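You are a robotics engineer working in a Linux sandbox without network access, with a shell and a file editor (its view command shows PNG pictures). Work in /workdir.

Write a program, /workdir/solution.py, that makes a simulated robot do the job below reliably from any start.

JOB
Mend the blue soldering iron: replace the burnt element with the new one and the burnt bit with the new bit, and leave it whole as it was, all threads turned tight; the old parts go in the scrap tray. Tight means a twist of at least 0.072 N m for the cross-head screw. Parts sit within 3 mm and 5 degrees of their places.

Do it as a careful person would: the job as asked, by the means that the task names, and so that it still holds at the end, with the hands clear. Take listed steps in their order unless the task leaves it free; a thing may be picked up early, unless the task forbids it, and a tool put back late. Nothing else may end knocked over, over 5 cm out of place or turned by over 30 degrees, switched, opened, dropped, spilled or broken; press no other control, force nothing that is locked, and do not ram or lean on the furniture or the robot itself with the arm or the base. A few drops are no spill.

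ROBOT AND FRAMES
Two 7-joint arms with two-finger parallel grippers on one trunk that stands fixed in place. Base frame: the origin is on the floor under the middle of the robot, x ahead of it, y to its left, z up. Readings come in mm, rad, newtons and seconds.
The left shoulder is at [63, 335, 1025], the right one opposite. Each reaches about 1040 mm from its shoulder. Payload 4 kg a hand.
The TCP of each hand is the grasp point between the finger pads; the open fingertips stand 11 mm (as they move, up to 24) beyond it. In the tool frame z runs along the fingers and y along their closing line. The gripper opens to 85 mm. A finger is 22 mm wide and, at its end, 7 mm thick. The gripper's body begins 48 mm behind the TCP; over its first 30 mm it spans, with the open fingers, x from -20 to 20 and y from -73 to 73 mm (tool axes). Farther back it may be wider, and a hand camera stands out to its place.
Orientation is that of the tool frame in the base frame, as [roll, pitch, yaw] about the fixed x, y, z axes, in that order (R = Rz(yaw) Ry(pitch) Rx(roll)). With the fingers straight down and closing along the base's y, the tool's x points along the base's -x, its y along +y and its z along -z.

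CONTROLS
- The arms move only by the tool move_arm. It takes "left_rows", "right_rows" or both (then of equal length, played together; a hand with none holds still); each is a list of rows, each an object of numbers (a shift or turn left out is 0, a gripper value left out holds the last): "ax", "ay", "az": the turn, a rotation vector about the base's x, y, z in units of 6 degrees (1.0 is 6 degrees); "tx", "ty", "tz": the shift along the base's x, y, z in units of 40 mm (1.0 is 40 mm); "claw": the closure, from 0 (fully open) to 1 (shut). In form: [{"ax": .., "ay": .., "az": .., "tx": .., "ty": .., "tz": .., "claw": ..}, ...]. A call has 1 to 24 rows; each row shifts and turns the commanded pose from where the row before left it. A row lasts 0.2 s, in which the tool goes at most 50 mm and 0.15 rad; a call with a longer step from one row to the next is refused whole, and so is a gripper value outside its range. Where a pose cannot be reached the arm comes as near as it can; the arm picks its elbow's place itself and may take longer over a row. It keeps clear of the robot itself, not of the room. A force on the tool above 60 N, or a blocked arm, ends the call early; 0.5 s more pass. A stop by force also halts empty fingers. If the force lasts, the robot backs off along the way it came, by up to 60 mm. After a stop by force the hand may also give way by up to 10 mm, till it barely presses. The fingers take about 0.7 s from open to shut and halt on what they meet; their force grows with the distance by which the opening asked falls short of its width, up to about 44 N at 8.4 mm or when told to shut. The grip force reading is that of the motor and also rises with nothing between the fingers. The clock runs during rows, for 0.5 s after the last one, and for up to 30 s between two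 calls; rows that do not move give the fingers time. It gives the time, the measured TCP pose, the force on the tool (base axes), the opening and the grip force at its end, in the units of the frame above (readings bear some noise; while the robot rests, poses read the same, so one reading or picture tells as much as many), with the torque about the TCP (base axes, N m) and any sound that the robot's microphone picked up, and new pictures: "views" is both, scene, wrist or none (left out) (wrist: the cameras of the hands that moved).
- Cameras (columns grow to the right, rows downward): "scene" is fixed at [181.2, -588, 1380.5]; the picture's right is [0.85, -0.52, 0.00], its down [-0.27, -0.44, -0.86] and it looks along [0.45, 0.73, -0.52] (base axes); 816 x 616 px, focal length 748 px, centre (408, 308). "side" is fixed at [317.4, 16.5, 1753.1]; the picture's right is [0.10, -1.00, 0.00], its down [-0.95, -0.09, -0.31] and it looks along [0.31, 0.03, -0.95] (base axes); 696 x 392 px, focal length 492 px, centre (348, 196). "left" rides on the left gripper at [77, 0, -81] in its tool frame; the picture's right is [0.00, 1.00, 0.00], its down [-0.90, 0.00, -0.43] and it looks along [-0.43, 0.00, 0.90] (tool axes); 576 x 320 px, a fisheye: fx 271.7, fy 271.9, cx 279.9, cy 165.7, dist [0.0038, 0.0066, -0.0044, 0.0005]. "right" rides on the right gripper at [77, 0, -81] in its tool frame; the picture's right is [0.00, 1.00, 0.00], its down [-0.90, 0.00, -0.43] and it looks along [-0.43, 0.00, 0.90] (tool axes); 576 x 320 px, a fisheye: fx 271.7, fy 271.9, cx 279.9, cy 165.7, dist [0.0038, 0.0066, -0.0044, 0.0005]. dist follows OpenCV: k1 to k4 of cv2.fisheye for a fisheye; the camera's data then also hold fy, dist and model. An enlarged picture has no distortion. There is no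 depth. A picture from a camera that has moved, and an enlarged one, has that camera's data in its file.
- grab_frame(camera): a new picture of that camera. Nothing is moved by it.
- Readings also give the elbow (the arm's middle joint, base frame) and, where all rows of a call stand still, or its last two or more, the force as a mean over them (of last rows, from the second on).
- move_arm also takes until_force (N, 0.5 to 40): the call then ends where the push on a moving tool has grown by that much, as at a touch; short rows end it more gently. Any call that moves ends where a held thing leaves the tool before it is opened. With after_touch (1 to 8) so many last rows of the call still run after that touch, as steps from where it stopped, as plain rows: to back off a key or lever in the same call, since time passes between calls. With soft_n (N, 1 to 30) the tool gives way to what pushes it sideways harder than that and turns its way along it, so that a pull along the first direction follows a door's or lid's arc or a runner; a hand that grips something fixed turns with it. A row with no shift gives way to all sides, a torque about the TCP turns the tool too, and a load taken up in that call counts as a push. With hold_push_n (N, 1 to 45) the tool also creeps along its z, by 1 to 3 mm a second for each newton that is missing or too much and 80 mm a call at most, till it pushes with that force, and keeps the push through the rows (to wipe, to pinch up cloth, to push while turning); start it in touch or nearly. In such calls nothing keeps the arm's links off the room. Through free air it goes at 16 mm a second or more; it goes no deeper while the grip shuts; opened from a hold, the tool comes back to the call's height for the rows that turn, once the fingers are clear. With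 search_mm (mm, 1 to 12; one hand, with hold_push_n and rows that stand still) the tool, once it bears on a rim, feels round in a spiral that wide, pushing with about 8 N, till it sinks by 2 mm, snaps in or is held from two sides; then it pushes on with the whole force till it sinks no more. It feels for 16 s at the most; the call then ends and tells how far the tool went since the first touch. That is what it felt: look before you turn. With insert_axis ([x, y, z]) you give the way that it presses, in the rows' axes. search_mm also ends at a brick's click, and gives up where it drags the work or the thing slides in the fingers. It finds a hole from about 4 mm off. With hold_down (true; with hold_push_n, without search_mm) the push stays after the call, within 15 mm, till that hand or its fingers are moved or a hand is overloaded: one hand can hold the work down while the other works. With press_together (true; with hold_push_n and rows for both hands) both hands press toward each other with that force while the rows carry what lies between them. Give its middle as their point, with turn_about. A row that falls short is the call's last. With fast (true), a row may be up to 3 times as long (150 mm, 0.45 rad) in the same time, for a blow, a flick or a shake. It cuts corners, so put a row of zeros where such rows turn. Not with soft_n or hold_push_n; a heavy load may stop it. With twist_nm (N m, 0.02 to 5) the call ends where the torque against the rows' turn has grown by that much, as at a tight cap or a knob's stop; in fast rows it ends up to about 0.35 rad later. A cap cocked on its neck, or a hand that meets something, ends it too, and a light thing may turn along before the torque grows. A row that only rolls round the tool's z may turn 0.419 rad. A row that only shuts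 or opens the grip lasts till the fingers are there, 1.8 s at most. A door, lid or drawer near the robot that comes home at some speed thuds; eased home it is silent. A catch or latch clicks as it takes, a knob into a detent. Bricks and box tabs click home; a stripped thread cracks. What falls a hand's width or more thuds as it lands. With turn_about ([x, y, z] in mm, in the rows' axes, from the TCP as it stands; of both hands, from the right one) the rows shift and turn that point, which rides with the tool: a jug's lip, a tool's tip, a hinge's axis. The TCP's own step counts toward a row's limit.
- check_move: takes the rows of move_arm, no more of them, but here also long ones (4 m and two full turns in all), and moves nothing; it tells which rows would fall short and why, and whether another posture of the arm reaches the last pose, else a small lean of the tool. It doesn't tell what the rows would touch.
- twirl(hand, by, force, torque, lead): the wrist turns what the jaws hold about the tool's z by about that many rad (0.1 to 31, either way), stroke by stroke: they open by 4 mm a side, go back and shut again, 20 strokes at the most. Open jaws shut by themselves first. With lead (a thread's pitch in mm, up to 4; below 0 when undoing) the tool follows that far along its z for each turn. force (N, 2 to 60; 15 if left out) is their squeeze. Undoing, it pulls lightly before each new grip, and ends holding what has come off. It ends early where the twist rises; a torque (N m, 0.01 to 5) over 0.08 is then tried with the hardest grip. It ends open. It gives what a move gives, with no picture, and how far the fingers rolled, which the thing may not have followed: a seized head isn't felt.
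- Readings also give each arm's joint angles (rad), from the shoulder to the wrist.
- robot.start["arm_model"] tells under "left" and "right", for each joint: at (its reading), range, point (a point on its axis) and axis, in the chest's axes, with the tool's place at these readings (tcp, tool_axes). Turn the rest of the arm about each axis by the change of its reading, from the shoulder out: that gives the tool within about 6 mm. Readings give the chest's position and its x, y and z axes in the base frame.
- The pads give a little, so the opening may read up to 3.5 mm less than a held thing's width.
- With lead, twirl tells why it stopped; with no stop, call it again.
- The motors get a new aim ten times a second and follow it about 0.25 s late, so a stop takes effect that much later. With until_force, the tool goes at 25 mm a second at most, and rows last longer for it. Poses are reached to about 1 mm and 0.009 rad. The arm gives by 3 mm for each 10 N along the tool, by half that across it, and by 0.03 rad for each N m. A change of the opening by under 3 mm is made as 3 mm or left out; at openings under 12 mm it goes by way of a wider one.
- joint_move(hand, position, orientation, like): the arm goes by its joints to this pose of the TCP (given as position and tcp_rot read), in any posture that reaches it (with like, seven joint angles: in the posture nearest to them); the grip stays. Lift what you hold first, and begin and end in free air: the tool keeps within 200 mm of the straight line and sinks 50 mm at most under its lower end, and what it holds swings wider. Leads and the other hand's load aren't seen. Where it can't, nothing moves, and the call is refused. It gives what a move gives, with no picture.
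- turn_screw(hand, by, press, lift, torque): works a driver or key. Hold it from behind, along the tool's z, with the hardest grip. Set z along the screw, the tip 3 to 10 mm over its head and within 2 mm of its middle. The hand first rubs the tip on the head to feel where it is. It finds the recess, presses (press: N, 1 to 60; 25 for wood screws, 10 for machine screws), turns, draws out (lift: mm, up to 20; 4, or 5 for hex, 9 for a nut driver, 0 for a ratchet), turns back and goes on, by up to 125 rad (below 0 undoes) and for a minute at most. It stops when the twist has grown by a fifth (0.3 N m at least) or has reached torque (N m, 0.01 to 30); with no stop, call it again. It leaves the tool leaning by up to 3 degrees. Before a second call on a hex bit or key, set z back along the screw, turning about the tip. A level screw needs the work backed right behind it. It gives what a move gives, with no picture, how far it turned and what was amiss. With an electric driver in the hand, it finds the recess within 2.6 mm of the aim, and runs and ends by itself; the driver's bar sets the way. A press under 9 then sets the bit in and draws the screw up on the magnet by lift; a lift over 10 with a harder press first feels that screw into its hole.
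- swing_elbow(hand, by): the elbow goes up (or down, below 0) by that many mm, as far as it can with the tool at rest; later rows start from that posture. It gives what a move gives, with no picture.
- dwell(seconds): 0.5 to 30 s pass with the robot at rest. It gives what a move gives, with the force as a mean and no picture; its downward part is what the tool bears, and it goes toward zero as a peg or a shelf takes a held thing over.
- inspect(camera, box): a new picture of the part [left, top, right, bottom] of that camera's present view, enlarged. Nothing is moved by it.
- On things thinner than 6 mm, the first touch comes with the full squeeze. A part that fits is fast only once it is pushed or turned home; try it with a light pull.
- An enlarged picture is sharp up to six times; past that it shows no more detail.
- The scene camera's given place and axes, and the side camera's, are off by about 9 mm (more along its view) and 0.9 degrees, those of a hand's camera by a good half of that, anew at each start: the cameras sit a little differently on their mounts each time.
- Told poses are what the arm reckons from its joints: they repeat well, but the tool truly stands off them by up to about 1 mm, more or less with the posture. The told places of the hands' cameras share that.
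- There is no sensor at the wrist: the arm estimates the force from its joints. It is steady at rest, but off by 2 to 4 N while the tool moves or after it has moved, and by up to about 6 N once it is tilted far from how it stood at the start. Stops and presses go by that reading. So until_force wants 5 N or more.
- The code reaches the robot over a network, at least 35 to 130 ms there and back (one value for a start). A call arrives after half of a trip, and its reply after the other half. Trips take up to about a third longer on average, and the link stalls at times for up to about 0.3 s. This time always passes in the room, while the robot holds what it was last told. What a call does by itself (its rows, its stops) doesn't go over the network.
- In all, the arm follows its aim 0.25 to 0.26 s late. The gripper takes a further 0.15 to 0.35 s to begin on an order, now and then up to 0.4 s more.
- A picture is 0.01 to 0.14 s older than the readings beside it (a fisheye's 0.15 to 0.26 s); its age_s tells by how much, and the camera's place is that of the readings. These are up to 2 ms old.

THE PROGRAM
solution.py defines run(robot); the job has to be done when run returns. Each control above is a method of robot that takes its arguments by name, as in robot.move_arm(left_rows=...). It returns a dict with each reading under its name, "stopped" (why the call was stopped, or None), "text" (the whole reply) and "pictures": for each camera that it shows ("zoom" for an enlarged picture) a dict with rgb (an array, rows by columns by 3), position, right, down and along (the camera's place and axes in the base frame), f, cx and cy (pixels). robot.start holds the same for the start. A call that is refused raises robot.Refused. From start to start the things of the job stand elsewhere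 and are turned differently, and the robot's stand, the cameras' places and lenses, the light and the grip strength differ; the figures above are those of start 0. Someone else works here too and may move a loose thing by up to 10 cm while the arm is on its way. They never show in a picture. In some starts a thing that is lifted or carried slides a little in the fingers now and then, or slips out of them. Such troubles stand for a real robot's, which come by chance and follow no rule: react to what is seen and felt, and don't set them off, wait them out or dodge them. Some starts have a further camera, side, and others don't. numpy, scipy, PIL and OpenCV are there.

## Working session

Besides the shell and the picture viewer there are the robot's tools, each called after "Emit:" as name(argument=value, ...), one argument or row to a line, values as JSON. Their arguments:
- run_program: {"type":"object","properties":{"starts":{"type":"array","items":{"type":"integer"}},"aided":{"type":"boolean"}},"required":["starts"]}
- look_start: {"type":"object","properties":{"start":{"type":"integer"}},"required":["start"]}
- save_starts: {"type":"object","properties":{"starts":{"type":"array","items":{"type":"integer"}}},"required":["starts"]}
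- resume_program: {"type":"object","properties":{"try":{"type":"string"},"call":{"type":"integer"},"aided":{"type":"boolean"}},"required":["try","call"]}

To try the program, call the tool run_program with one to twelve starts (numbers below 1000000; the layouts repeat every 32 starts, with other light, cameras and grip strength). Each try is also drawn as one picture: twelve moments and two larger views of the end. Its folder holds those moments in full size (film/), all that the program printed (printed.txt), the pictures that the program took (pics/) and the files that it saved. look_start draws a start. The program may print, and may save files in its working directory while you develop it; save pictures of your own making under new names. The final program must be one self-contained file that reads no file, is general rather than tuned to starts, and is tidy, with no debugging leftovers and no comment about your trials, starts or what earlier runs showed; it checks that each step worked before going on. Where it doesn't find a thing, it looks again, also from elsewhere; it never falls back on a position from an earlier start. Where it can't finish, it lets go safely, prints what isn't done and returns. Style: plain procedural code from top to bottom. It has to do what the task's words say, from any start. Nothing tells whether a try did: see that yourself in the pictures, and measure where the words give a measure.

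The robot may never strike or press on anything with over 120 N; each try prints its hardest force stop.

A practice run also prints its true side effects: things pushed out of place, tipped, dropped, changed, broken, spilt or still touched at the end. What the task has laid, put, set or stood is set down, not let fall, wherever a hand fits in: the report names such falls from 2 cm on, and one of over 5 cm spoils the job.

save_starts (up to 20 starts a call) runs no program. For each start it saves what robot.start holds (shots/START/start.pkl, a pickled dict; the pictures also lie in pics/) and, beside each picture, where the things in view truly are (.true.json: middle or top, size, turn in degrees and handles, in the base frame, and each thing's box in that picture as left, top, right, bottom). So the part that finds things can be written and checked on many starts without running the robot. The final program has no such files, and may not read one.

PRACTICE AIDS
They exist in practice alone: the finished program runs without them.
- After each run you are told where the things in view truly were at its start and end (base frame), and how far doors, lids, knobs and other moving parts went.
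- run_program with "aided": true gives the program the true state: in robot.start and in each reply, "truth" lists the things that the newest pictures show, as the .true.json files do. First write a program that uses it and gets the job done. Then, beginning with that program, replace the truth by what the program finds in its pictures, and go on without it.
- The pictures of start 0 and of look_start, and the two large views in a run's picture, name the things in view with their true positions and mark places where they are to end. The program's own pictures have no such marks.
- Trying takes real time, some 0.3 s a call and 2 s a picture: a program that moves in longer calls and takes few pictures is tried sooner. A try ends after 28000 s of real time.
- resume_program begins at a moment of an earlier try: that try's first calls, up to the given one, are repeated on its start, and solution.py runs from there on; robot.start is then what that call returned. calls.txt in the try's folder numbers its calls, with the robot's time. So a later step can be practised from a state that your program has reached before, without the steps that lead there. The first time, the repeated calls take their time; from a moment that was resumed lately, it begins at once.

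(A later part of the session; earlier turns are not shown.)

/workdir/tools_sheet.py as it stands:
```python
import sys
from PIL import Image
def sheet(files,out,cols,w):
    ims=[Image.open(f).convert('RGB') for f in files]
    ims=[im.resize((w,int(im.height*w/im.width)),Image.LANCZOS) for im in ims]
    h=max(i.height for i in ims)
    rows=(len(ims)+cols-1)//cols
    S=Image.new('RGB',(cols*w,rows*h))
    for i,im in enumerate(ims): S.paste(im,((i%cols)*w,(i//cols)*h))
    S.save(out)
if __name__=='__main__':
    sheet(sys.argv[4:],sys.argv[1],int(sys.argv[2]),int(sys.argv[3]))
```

View /workdir/tmp/a.png

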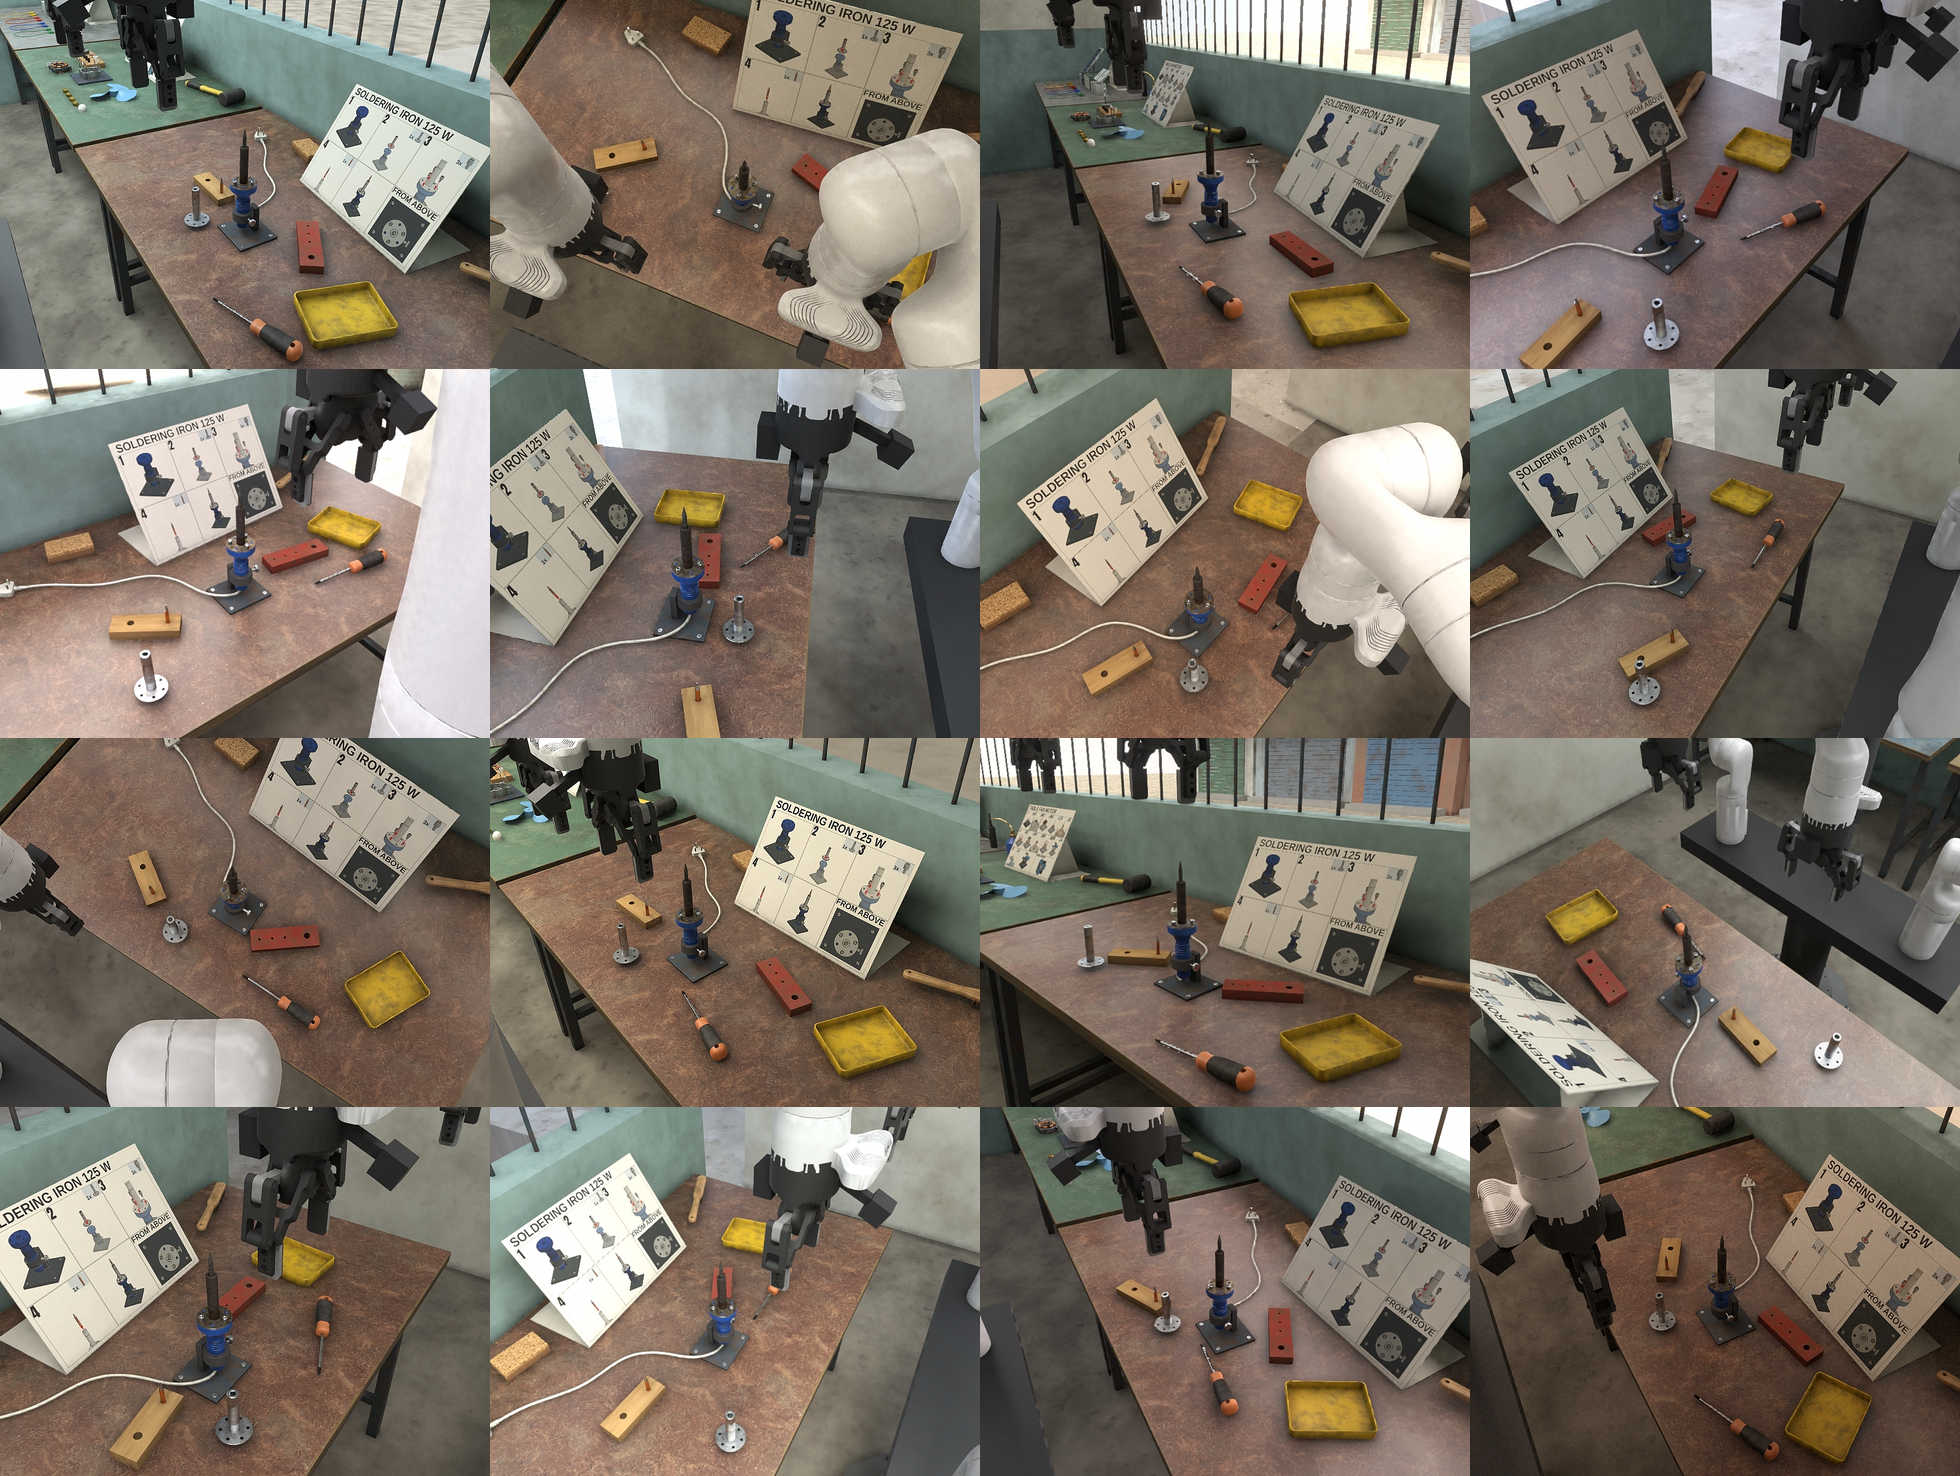

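```bash
cd /workdir; python3 tools_sheet.py tmp/a.png 4 490 $(for i in $(seq 16 31); do echo shots/$i/pics/000_scene.png; done)
python3 - <<'E'
import json,pickle,glob
seen=set()
for i in range(32):
    for f in glob.glob(f'shots/{i}/pics/*.true.json'):
        for t in json.load(open(f))['things']:
            k=(t['name'],tuple(t['size']),t.get('tilt'))
            if k not in seen:
                seen.add(k); print(i,t)
E
```

```text
0 {'name': 'new element', 'centre': [552.0, 212.0, 789.0], 'size': [60.0, 60.0, 99.0], 'yaw': 19.0, 'tilt': 0, 'foot_top_z': [740.0, 839.0], 'box': [249, 217, 278, 247]}
0 {'name': 'new bit', 'centre': [655.0, 275.0, 777.0], 'size': [8.0, 8.0, 62.0], 'yaw': -89.0, 'tilt': 0, 'foot_top_z': [746.0, 808.0], 'box': [236, 175, 244, 185]}
0 {'name': 'cross-head screw', 'centre': [636.0, 101.0, 882.0], 'size': [9.0, 9.0, 19.0], 'yaw': -90.0, 'tilt': 0, 'foot_top_z': [872.0, 891.0]}
0 {'name': 'burnt element', 'centre': [625.0, 120.0, 918.0], 'size': [60.0, 60.0, 99.0], 'yaw': -90.0, 'tilt': 0, 'foot_top_z': [869.0, 968.0], 'box': [291, 162, 323, 199]}
0 {'name': 'burnt bit', 'centre': [625.0, 120.0, 977.0], 'size': [8.0, 8.0, 62.0], 'yaw': -90.0, 'tilt': 0, 'foot_top_z': [946.0, 1008.0], 'box': [300, 157, 306, 169]}
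0 {'name': 'iron scrap', 'top': [656.0, -192.0, 744.0], 'size': [114.0, 154.0], 'yaw': -108.0}
1 {'name': 'new element', 'centre': [452.0, 423.0, 760.0], 'size': [60.0, 60.0, 99.0], 'yaw': 107.0, 'tilt': 103, 'foot_top_z': [707.0, 813.0], 'box': [434, 152, 461, 179]}
2 {'name': 'cross screwdriver', 'centre': [516.0, -214.0, 755.0], 'size': [204.0, 34.0, 31.0], 'yaw': 99.0, 'tilt': 0, 'foot_top_z': [740.0, 771.0], 'handles': [[525.0, -269.0, 755.0]], 'box': [352, 233, 444, 249]}
5 {'name': 'spares block', 'centre': [552.0, 196.0, 751.0], 'size': [140.0, 50.0, 22.0], 'yaw': -70.0, 'tilt': 0, 'foot_top_z': [740.0, 762.0], 'box': [210, 223, 250, 250]}
5 {'name': 'screw block', 'centre': [625.0, -197.0, 751.0], 'size': [160.0, 50.0, 22.0], 'yaw': -81.0, 'tilt': 0, 'foot_top_z': [740.0, 762.0], 'box': [341, 150, 413, 199]}
18 {'name': 'new element', 'centre': [546.0, 307.0, 760.0], 'size': [60.0, 60.0, 99.0], 'yaw': -113.0, 'tilt': 104, 'foot_top_z': [708.0, 813.0], 'box': [401, 317, 437, 344]}
```

View /workdir/tmp/a.png

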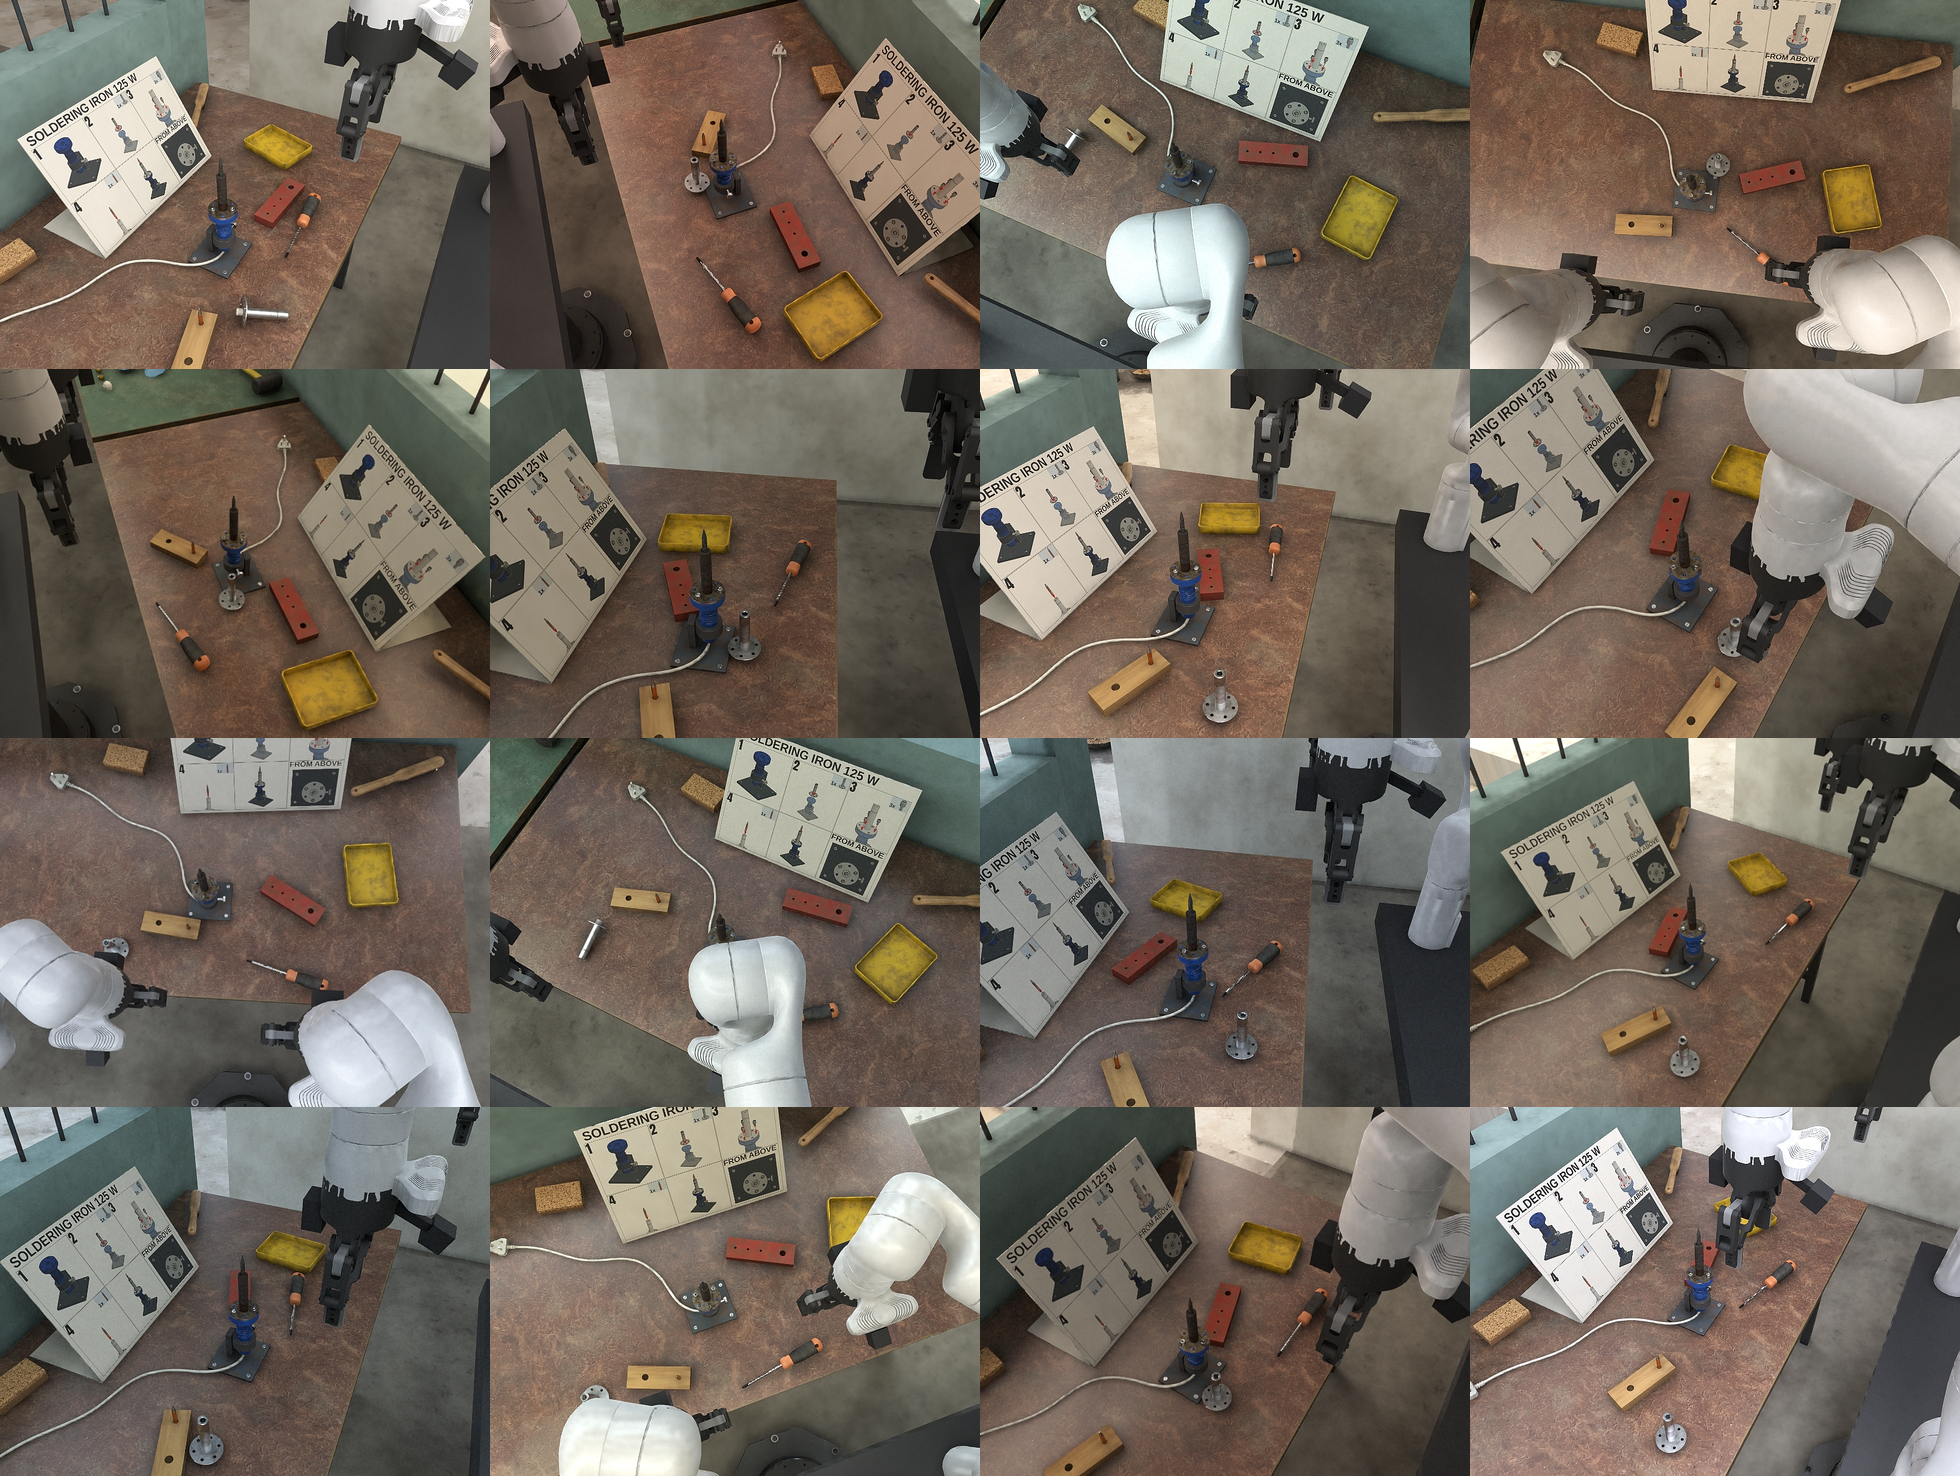

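```bash
cd /workdir; cat > lib0.py <<'E'
import numpy as np, cv2, json, pickle
from scipy.spatial.transform import Rotation as Rot
np.set_printoptions(precision=2, suppress=True, linewidth=200)
S={}
def note(r):
    for h in ('left','right'):
        if h+'_position' in r:
            S[h]=(np.array(r[h+'_position'],float), Rot.from_euler('xyz',r[h+'_tcp_rot']).as_matrix())
    S['last']=r
    return r
def down(yaw=0.0,tilt=0.0):
    # yaw: direction of tool x in the base (deg); tilt about tool y
    a=np.radians(yaw)
    x=np.array([np.cos(a),np.sin(a),0]); z=np.array([0,0,-1.]); y=np.cross(z,x)
    return np.column_stack([x,y,z])@Rot.from_euler('y',tilt,degrees=True).as_matrix()
def rows_to(p0,R0,p,R,step=45,astep=0.14,claw=None):
    d=np.array(p,float)-p0; w=Rot.from_matrix(R@R0.T).as_rotvec()
    n=int(max(1,np.ceil(np.linalg.norm(d)/step),np.ceil(np.linalg.norm(w)/astep)))
    t=d/n/40; a=np.degrees(w)/n/6
    row=dict(tx=t[0],ty=t[1],tz=t[2],ax=a[0],ay=a[1],az=a[2])
    row={k:float(v) for k,v in row.items()}
    if claw is not None: row['claw']=claw
    return [dict(row) for _ in range(n)]
def go(robot,h,p,R=None,step=45,claw=None,**kw):
    p0,R0=S[h]
    if R is None: R=R0
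    rows=rows_to(p0,R0,p,R,step,claw=claw)
    for i in range(0,len(rows),24):
        r=note(robot.move_arm(**{h+'_rows':rows[i:i+24]},**kw))
        if r['stopped']: print('STOP',r['stopped']); break
    return r
def err(h,p,R):
    return S[h][0]-p, np.degrees(Rot.from_matrix(S[h][1]@R.T).as_rotvec())
CAM=np.array([77,0,-81.]); CAL=np.array([-0.4293,0,0.9031])
def lookpose(target,dist,R):
    return np.array(target,float)-R@(CAM+CAL*dist)
E
cat > solution.py <<'E'
import sys; sys.path.insert(0,'/workdir')
E
cat lib0.py > solution.py
cat >> solution.py <<'E'
def run(robot):
    note(robot.start)
    print(robot.start.get('truth'))
    r=robot.inspect(camera='scene',box=[500,130,816,460]); print(r['text']); print({k:(v if k!='rgb' else v.shape) for k,v in r['pictures']['zoom'].items()})
    r=robot.inspect(camera='scene',box=[340,205,480,425])
    r=robot.inspect(camera='scene',box=[295,280,395,385])
    r=robot.inspect(camera='scene',box=[345,485,515,610])
    R=down(180)
    for tgt,dist,R in [([625,120,890],260,down(180)),([625,120,890],260,down(180,-30)),([552,212,780],200,down(180,-30)),([655,275,780],200,down(180))]:
        p=lookpose(tgt,dist,R)
        go(robot,'left',S['left'][0]*[1,1,0]+[0,0,max(1100,S['left'][0][2])])
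        go(robot,'left',[p[0],p[1],max(p[2],1100)],R)
        r=go(robot,'left',p,R,views='wrist'); print(r['text']); print(err('left',p,R)); print(r.get('truth'))
        r=robot.inspect(camera='left',box=[200,85,360,245]); print(r['text']);print({k:(v if k!='rgb' else v.shape) for k,v in r['pictures']['zoom'].items()})
    go(robot,'left',S['left'][0]*[1,1,0]+[0,0,1150])
    go(robot,'left',[400,350,1150])
    for tgt,dist,R in [([640,-40,760],240,down(180)),([490,-100,755],240,down(180))]:
        p=lookpose(tgt,dist,R)
        go(robot,'right',[p[0],p[1],max(p[2],1100)],R)
        r=go(robot,'right',p,R,views='wrist'); print(r['text']); print(err('right',p,R)); print(r.get('truth'))
        r=robot.inspect(camera='right',box=[140,65,420,245]); print(r['text']);print({k:(v if k!='rgb' else v.shape) for k,v in r['pictures']['zoom'].items()})
E
```

```text
(no output)
```

Emit:
run_program(
  starts=[0],
  aided=true,
)

```text
start 0: the program ran to its end; ended at 34 s after 28 calls; force stops 0; side effects: none; picture: runs/004_start0/film.png
truly, at the start (base frame, mm): new element middle [552.0, 212.0, 789.0], turned 19.0 degrees; new bit middle [655.0, 275.0, 777.0], turned -89.0 degrees; cross-head screw middle [636.0, 101.0, 882.0], turned -90.0 degrees; cross-head screw middle [603.0, 120.0, 882.0], turned -90.0 degrees; burnt element middle [625.0, 120.0, 918.0], turned -90.0 degrees; burnt bit middle [625.0, 120.0, 977.0], turned -90.0 degrees; iron scrap top [656.0, -192.0, 744.0], turned -108.0 degrees
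truly, at the end (base frame, mm): new element middle [552.0, 212.0, 789.0], turned 19.0 degrees; new bit middle [655.0, 275.0, 777.0], turned -89.0 degrees; cross-head screw middle [636.0, 139.0, 882.0], turned -90.0 degrees; cross-head screw middle [603.0, 120.0, 882.0], turned -90.0 degrees; burnt element middle [625.0, 120.0, 918.0], turned -90.0 degrees; burnt bit middle [625.0, 120.0, 977.0], turned -90.0 degrees; iron scrap top [656.0, -192.0, 744.0], turned -108.0 degrees; cross screwdriver middle [498.0, -128.0, 755.0], turned 107.0 degrees; scrap tray middle [656.0, -192.0, 752.0], turned -108.0 degrees; screw block middle [726.0, -1.0, 751.0], turned -124.0 degrees
h: 85.2
left_gripper_force: 0.0
left_joint angles: [-0.918, 0.148, -1.004, 1.435, 0.126, 1.625, 3.065]
left_elbow: [88.1, 380.0, 1442.1]
right_position: [463.5, -100.8, 891.7]
right_tcp_rot: [-3.138, 0.002, 3.136]
right_wrist_force: [2.7, -1.1, 1.3]
right_moment: [0.11, 0.5, 0.04]
right_gripper_width: 85.2
right_gripper_force: 0.2
right_joint angles: [0.511, 0.527, -0.009, 1.682, 0.01, 0.932, 2.611]
right_elbow: [247.0, -230.9, 1388.0]
right joints allow a turn about the tool's z of: [6.283, -1.396]
chest position: [-0.0, -0.0, 1024.7]
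chest axes: [[1.0, 0.0, 0.0], [0.0, 1.0, 0.0], [0.0, 0.0, 1.0]]
(array([-0.47, -0.8 ,  0.96]), array([-0.21, -0.11, -0.32]))
[{'name': 'new element', 'centre': [552.0, 212.0, 789.0], 'size': [60.0, 60.0, 99.0], 'yaw': 19.0, 'tilt': 0, 'foot_top_z': [740.0, 839.0]}, {'name': 'new bit', 'centre': [655.0, 275.0, 777.0], 'size': [8.0, 8.0, 62.0], 'yaw': -89.0, 'tilt': 0, 'foot_top_z': [746.0, 808.0]}, {'name': 'cross-head screw', 'centre': [636.0, 101.0, 882.0], 'size': [9.0, 9.0, 19.0], 'yaw': -90.0, 'tilt': 0, 'foot_top_z': [872.0, 891.0]}, {'name': 'cross-head screw', 'centre': [636.0, 139.0, 882.0], 'size': [9.0, 9.0, 19.0], 'yaw': -90.0, 'tilt': 0, 'foot_top_z': [872.0, 891.0]}, {'name': 'cross-head screw', 'centre': [603.0, 120.0, 882.0], 'size': [9.0, 9.0, 19.0], 'yaw': -90.0, 'tilt': 0, 'foot_top_z': [872.0, 891.0]}, {'name': 'burnt element', 'centre': [625.0, 120.0, 918.0], 'size': [60.0, 60.0, 99.0], 'yaw': -90.0, 'tilt': 0, 'foot_top_z': [869.0, 968.0]}, {'name': 'burnt bit', 'centre': [625.0, 120.0, 977.0], 'size': [8.0, 8.0, 62.0], 'yaw': -90.0, 'tilt': 0, 'foot_top_z': [946.0, 1008.0]}, {'name': 'iron scrap', 'top': [656.0, -192.0, 744.0], 'size': [114.0, 154.0], 'yaw': -108.0}, {'name': 'cross screwdriver', 'centre': [498.0, -128.0, 755.0], 'size': [204.0, 34.0, 31.0], 'yaw': 107.0, 'tilt': 0, 'foot_top_z': [740.0, 771.0], 'handles': [[515.0, -182.0, 755.0]]}, {'name': 'scrap tray', 'centre': [656.0, -192.0, 752.0], 'size': [120.0, 160.0, 25.0], 'yaw': -108.0, 'tilt': 0, 'foot_top_z': [740.0, 765.0]}, {'name': 'screw block', 'centre': [726.0, -1.0, 751.0], 'size': [160.0, 50.0, 22.0], 'yaw': -124.0, 'tilt': 0, 'foot_top_z': [740.0, 762.0]}]
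1.78 times; it has an f, cx and cy of its own
{'position': array([ 386.3, -100.2,  973.5]), 'right': array([ 0.,  1., -0.]), 'down': array([ 0.9 , -0.  ,  0.43]), 'along': array([ 0.43, -0.01, -0.9 ]), 'f': 483.3, 'cx': 287.6, 'cy': 311.5, 'age_s': 0.198, 'rgb': (576, 576, 3)}
```

```bash
cd /workdir; ls runs/004_start0 runs/004_start0/pics; cat runs/004_start0/calls.txt | cut -c1-200; head -c 3500 runs/004_start0/printed.txt | tail -c 2500; grep -n "array(\[" runs/004_start0/printed.txt | cut -c1-330; python3 tools_sheet.py tmp/a.png 2 816 $(ls runs/004_start0/pics/*zoom*.png | head -4)
```

```text
runs/004_start0:
calls.txt
film
film.png
pics
printed.txt
solution.py

runs/004_start0/pics:
000_left.json
000_left.png
000_right.json
000_right.png
000_scene.json
000_scene.png
000_side.json
000_side.png
001_zoom.json
001_zoom.png
002_zoom.json
002_zoom.png
003_zoom.json
003_zoom.png
004_zoom.json
004_zoom.png
007_left.json
007_left.png
008_zoom.json
008_zoom.png
012_left.json
012_left.png
013_zoom.json
013_zoom.png
017_left.json
017_left.png
018_zoom.json
018_zoom.png
022_left.json
022_left.png
023_zoom.json
023_zoom.png
028_right.json
028_right.png
029_zoom.json
029_zoom.png
032_right.json
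032_right.png
033_zoom.json
033_zoom.png
1 0.1 s inspect
2 0.3 s inspect
3 0.5 s inspect
4 0.6 s inspect
5 1.5 s move_arm
6 3.5 s move_arm
7 4.5 s move_arm
8 4.7 s inspect
9 5.7 s move_arm
10 7.2 s move_arm
11 8.5 s move_arm
12 8.6 s inspect
13 9.9 s move_arm
14 11.4 s move_arm
15 13.2 s move_arm
16 13.3 s inspect
17 15.4 s move_arm
18 17.3 s move_arm
19 19.0 s move_arm
20 19.1 s inspect
21 21.9 s move_arm
22 24.4 s move_arm
23 26.6 s move_arm
24 28.6 s move_arm
25 28.7 s inspect
26 31.3 s move_arm
27 33.7 s move_arm
28 33.8 s inspect
ray([ 181.2, -588. , 1380.5]), 'right': array([ 0.85, -0.52,  0.  ]), 'down': array([-0.27, -0.44, -0.86]), 'along': array([ 0.45,  0.73, -0.52]), 'f': 1396.5, 'cx': 54.4, 'cy': 332.3, 'age_s': 0.091, 'rgb': (616, 816, 3)}
time_s: 4.5
left_position: [590.0, 120.1, 1043.5]
left_tcp_rot: [-3.142, -0.001, 3.142]
left_wrist_force: [0.5, -0.8, -1.7]
left_moment: [-0.11, -0.06, 0.08]
left_gripper_width: 85.2
left_gripper_force: 0.0
left_joint angles: [0.405, 0.654, 0.068, 0.934, -0.042, 1.557, 2.793]
left_elbow: [297.9, 234.0, 1359.1]
right_position: [368.3, -74.9, 1192.9]
right_tcp_rot: [-3.138, -0.002, -3.14]
right_wrist_force: [1.1, -0.2, -1.0]
right_moment: [-0.03, 0.21, -0.05]
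right_gripper_width: 85.2
right_gripper_force: 0.0
right_joint angles: [0.665, 0.227, -0.033, 1.129, 0.009, 1.791, 2.447]
right_elbow: [136.8, -276.1, 1435.1]
left joints allow a turn about the tool's z of: [0.349, -6.283]
chest position: [-0.0, -0.0, 1024.7]
chest axes: [[1.0, 0.0, 0.0], [0.0, 1.0, 0.0], [0.0, 0.0, 1.0]]
(array([-0.38,  0.1 , -0.31]), array([0.02, 0.06, 0.02]))
[{'name': 'new element', 'centre': [552.0, 212.0, 789.0], 'size': [60.0, 60.0, 99.0], 'yaw': 19.0, 'tilt': 0, 'foot_top_z': [740.0, 839.0]}, {'name': 'new bit', 'centre': [655.0, 275.0, 777.0], 'size': [8.0, 8.0, 62.0], 'yaw': -89.0, 'tilt': 0, 'foot_top_z': [746.0, 808.0]}, {'name': 'cross-head screw', 'centre': [636.0, 101.0, 882.0], 'size': [9.0, 9.0, 19.0], 'yaw': -90.0, 'tilt': 0, 'foot_top_z': [872.0, 891.0]}, {'name': 'cross-head screw', 'centre': [636.0, 139.0, 882.0], 'size': [9.0, 9.0, 19.0], 'yaw': -90.0, 'tilt': 0, 'foot_top_z': [872.0, 891.0]}, {'name': 'cross-head screw', 'centre': [603.0, 120.0, 882.0], 'size': [9.0, 9.0, 19.0], 'yaw': -90.0, 'tilt': 0, 'foot_top_z': [872.0, 891.0]}, {'name': 'burnt element', 'centre': [625.0, 120.0, 918.0], 'size': [60.0, 60.0, 99.0], 'yaw': -90.0, 'tilt': 0, 'foot_top_z': [869.0, 968.0]}, {'name': 'burnt bit', 'centre': [625.0, 120.0, 977.0], 'size': [8.0, 8.0, 62.0], 'yaw': -90.0, 'tilt': 0, 'foot_top_z': [946.0, 1008.0]}, {'name': 'iron scrap', 'top': [656.0, -192.0, 744.0], 'size': [114.0, 154.0], 'yaw': -108.0}, {'name': 'screw block', 'centre': [726.0, -1.0, 751.0], 'size': [160.0, 50.0, 22.0], 'yaw': -124.0, 'tilt': 0, 'foot_top_z': [740.0, 762.0]}, {'name': 'spares block', 'centre': [654.0, 320.0, 751.0], 'size': [140.0, 50.0, 22.0], 'yaw': -89.0, 'tilt': 0, 'foot_top_z': [740.0, 762.0]}, {'name': 'white mains cord', 'centre': [792.0, 292.0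, 745.0], 'co3:{'position': array([ 181.2, -588. , 1380.5]), 'right': array([ 0.85, -0.52,  0.  ]), 'down': array([-0.27, -0.44, -0.86]), 'along': array([ 0.45,  0.73, -0.52]), 'f': 1396.5, 'cx': 54.4, 'cy': 332.3, 'age_s': 0.091, 'rgb': (616, 816, 3)}
24:(array([-0.38,  0.1 , -0.31]), array([0.02, 0.06, 0.02]))
27:{'position': array([ 513.6,  120.6, 1124.6]), 'right': array([-0.,  1.,  0.]), 'down': array([0.9 , 0.  , 0.43]), 'along': array([ 0.43,  0.  , -0.9 ]), 'f': 921.2, 'cx': 287.4, 'cy': 290.4, 'age_s': 0.213, 'rgb': (576, 576, 3)}
48:(array([-0.02,  0.7 , -0.69]), array([ 0.03, -0.19, -0.19]))
51:{'position': array([ 411. ,  121.6, 1036.3]), 'right': array([ 0.,  1., -0.]), 'down': array([ 0.56, -0.  ,  0.83]), 'along': array([ 0.83, -0.  , -0.56]), 'f': 921.2, 'cx': 287.4, 'cy': 290.4, 'age_s': 0.207, 'rgb': (576, 576, 3)}
72:(array([-0.32, -0.4 ,  0.16]), array([-0.18,  0.03, -0.19]))
75:{'position': array([387.2, 213.2, 893.4]), 'right': array([ 0.,  1., -0.]), 'down': array([0.57, 0.  , 0.82]), 'along': array([ 0.82, -0.  , -0.57]), 'f': 921.2, 'cx': 287.4, 'cy': 290.4, 'age_s': 0.228, 'rgb': (576, 576, 3)}
96:(array([-0.04,  0.1 , -0.22]), array([ 0.09, -0.11,  0.21]))
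99:{'position': array([569.3, 275.5, 959.7]), 'right': array([-0.01,  1.  ,  0.  ]), 'down': array([0.9 , 0.  , 0.43]), 'along': array([ 0.43,  0.  , -0.9 ]), 'f': 921.2, 'cx': 287.4, 'cy': 290.4, 'age_s': 0.218, 'rgb': (576, 576, 3)}
120:(array([0.83, 0.6 , 0.76]), array([ 0.21, -0.11,  0.09]))
123:{'position': array([537.4, -40.4, 977.3]), 'right': array([-0.,  1.,  0.]), 'down': array([0.9 , 0.  , 0.43]), 'along': array([ 0.43,  0.  , -0.9 ]), 'f': 483.3, 'cx': 287.6, 'cy': 311.5, 'age_s': 0.202, 'rgb': (576, 576, 3)}
144:(array([-0.47, -0.8 ,  0.96]), array([-0.21, -0.11, -0.32]))
147:{'position': array([ 386.3, -100.2,  973.5]), 'right': array([ 0.,  1., -0.]), 'down': array([ 0.9 , -0.  ,  0.43]), 'along': array([ 0.43, -0.01, -0.9 ]), 'f': 483.3, 'cx': 287.6, 'cy': 311.5, 'age_s': 0.198, 'rgb': (576, 576, 3)}
```

View /workdir/tmp/a.png

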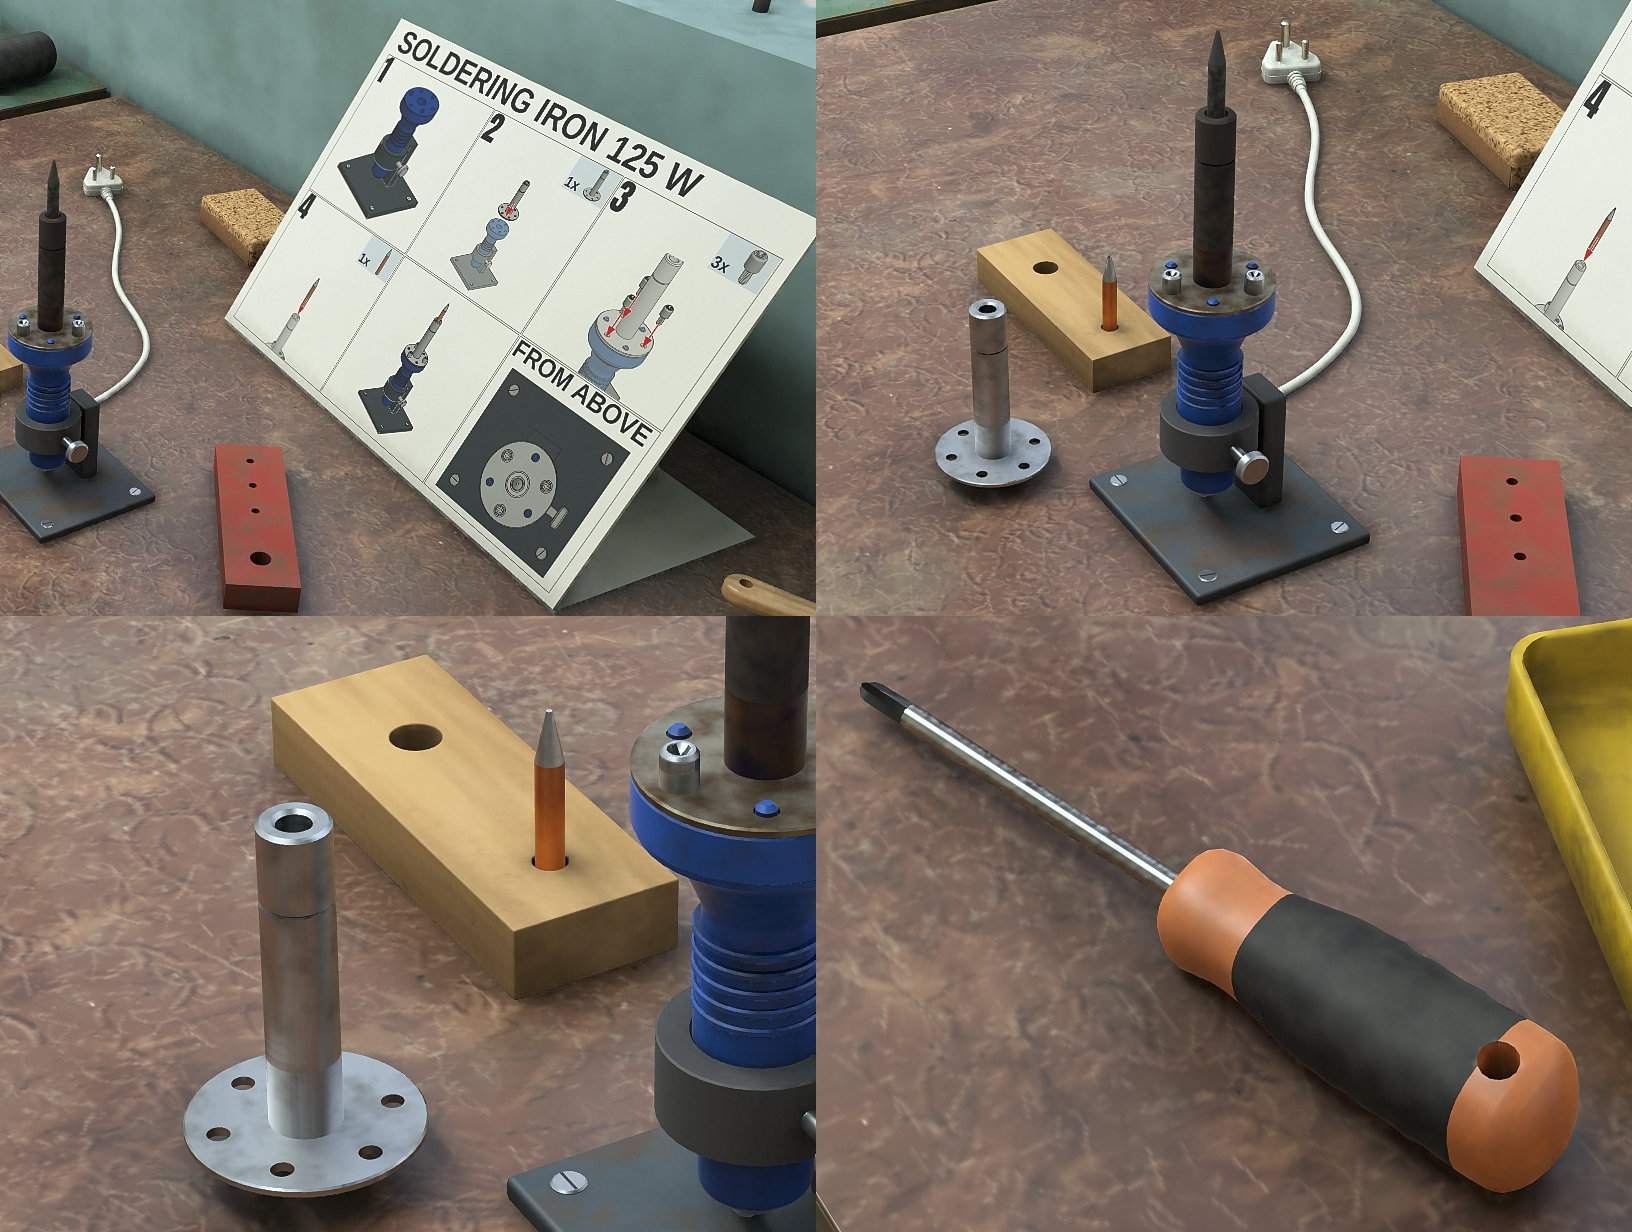

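```bash
cd /workdir; python3 tools_sheet.py tmp/a.png 3 576 $(ls runs/004_start0/pics/*zoom*.png | tail -6) runs/004_start0/pics/{007_left,012_left,028_right}.png; sed -n 25p runs/004_start0/printed.txt | cut -c1400-; sed -n 26p runs/004_start0/printed.txt
```

```text
entre': [792.0, 292.0, 745.0], 'corners': [[931.0, 502.0, 746.0], [931.0, 502.0, 746.0], [625.0, 120.0, 761.0], [625.0, 120.0, 761.0]], 'top_z': 761.0}, {'name': 'cross screwdriver', 'centre': [498.0, -128.0, 755.0], 'size': [204.0, 34.0, 31.0], 'yaw': 107.0, 'tilt': 0, 'foot_top_z': [740.0, 771.0], 'handles': [[515.0, -182.0, 755.0]]}, {'name': 'scrap tray', 'centre': [656.0, -192.0, 752.0], 'size': [120.0, 160.0, 25.0], 'yaw': -108.0, 'tilt': 0, 'foot_top_z': [740.0, 765.0]}, {'name': 'leaflet', 'centre': [965.0, 31.0, 873.0], 'size': [420.0, 193.0, 265.0], 'yaw': -96.0, 'tilt': 0, 'foot_top_z': [740.0, 1005.0]}]
3.39 times; it has an f, cx and cy of its own
```

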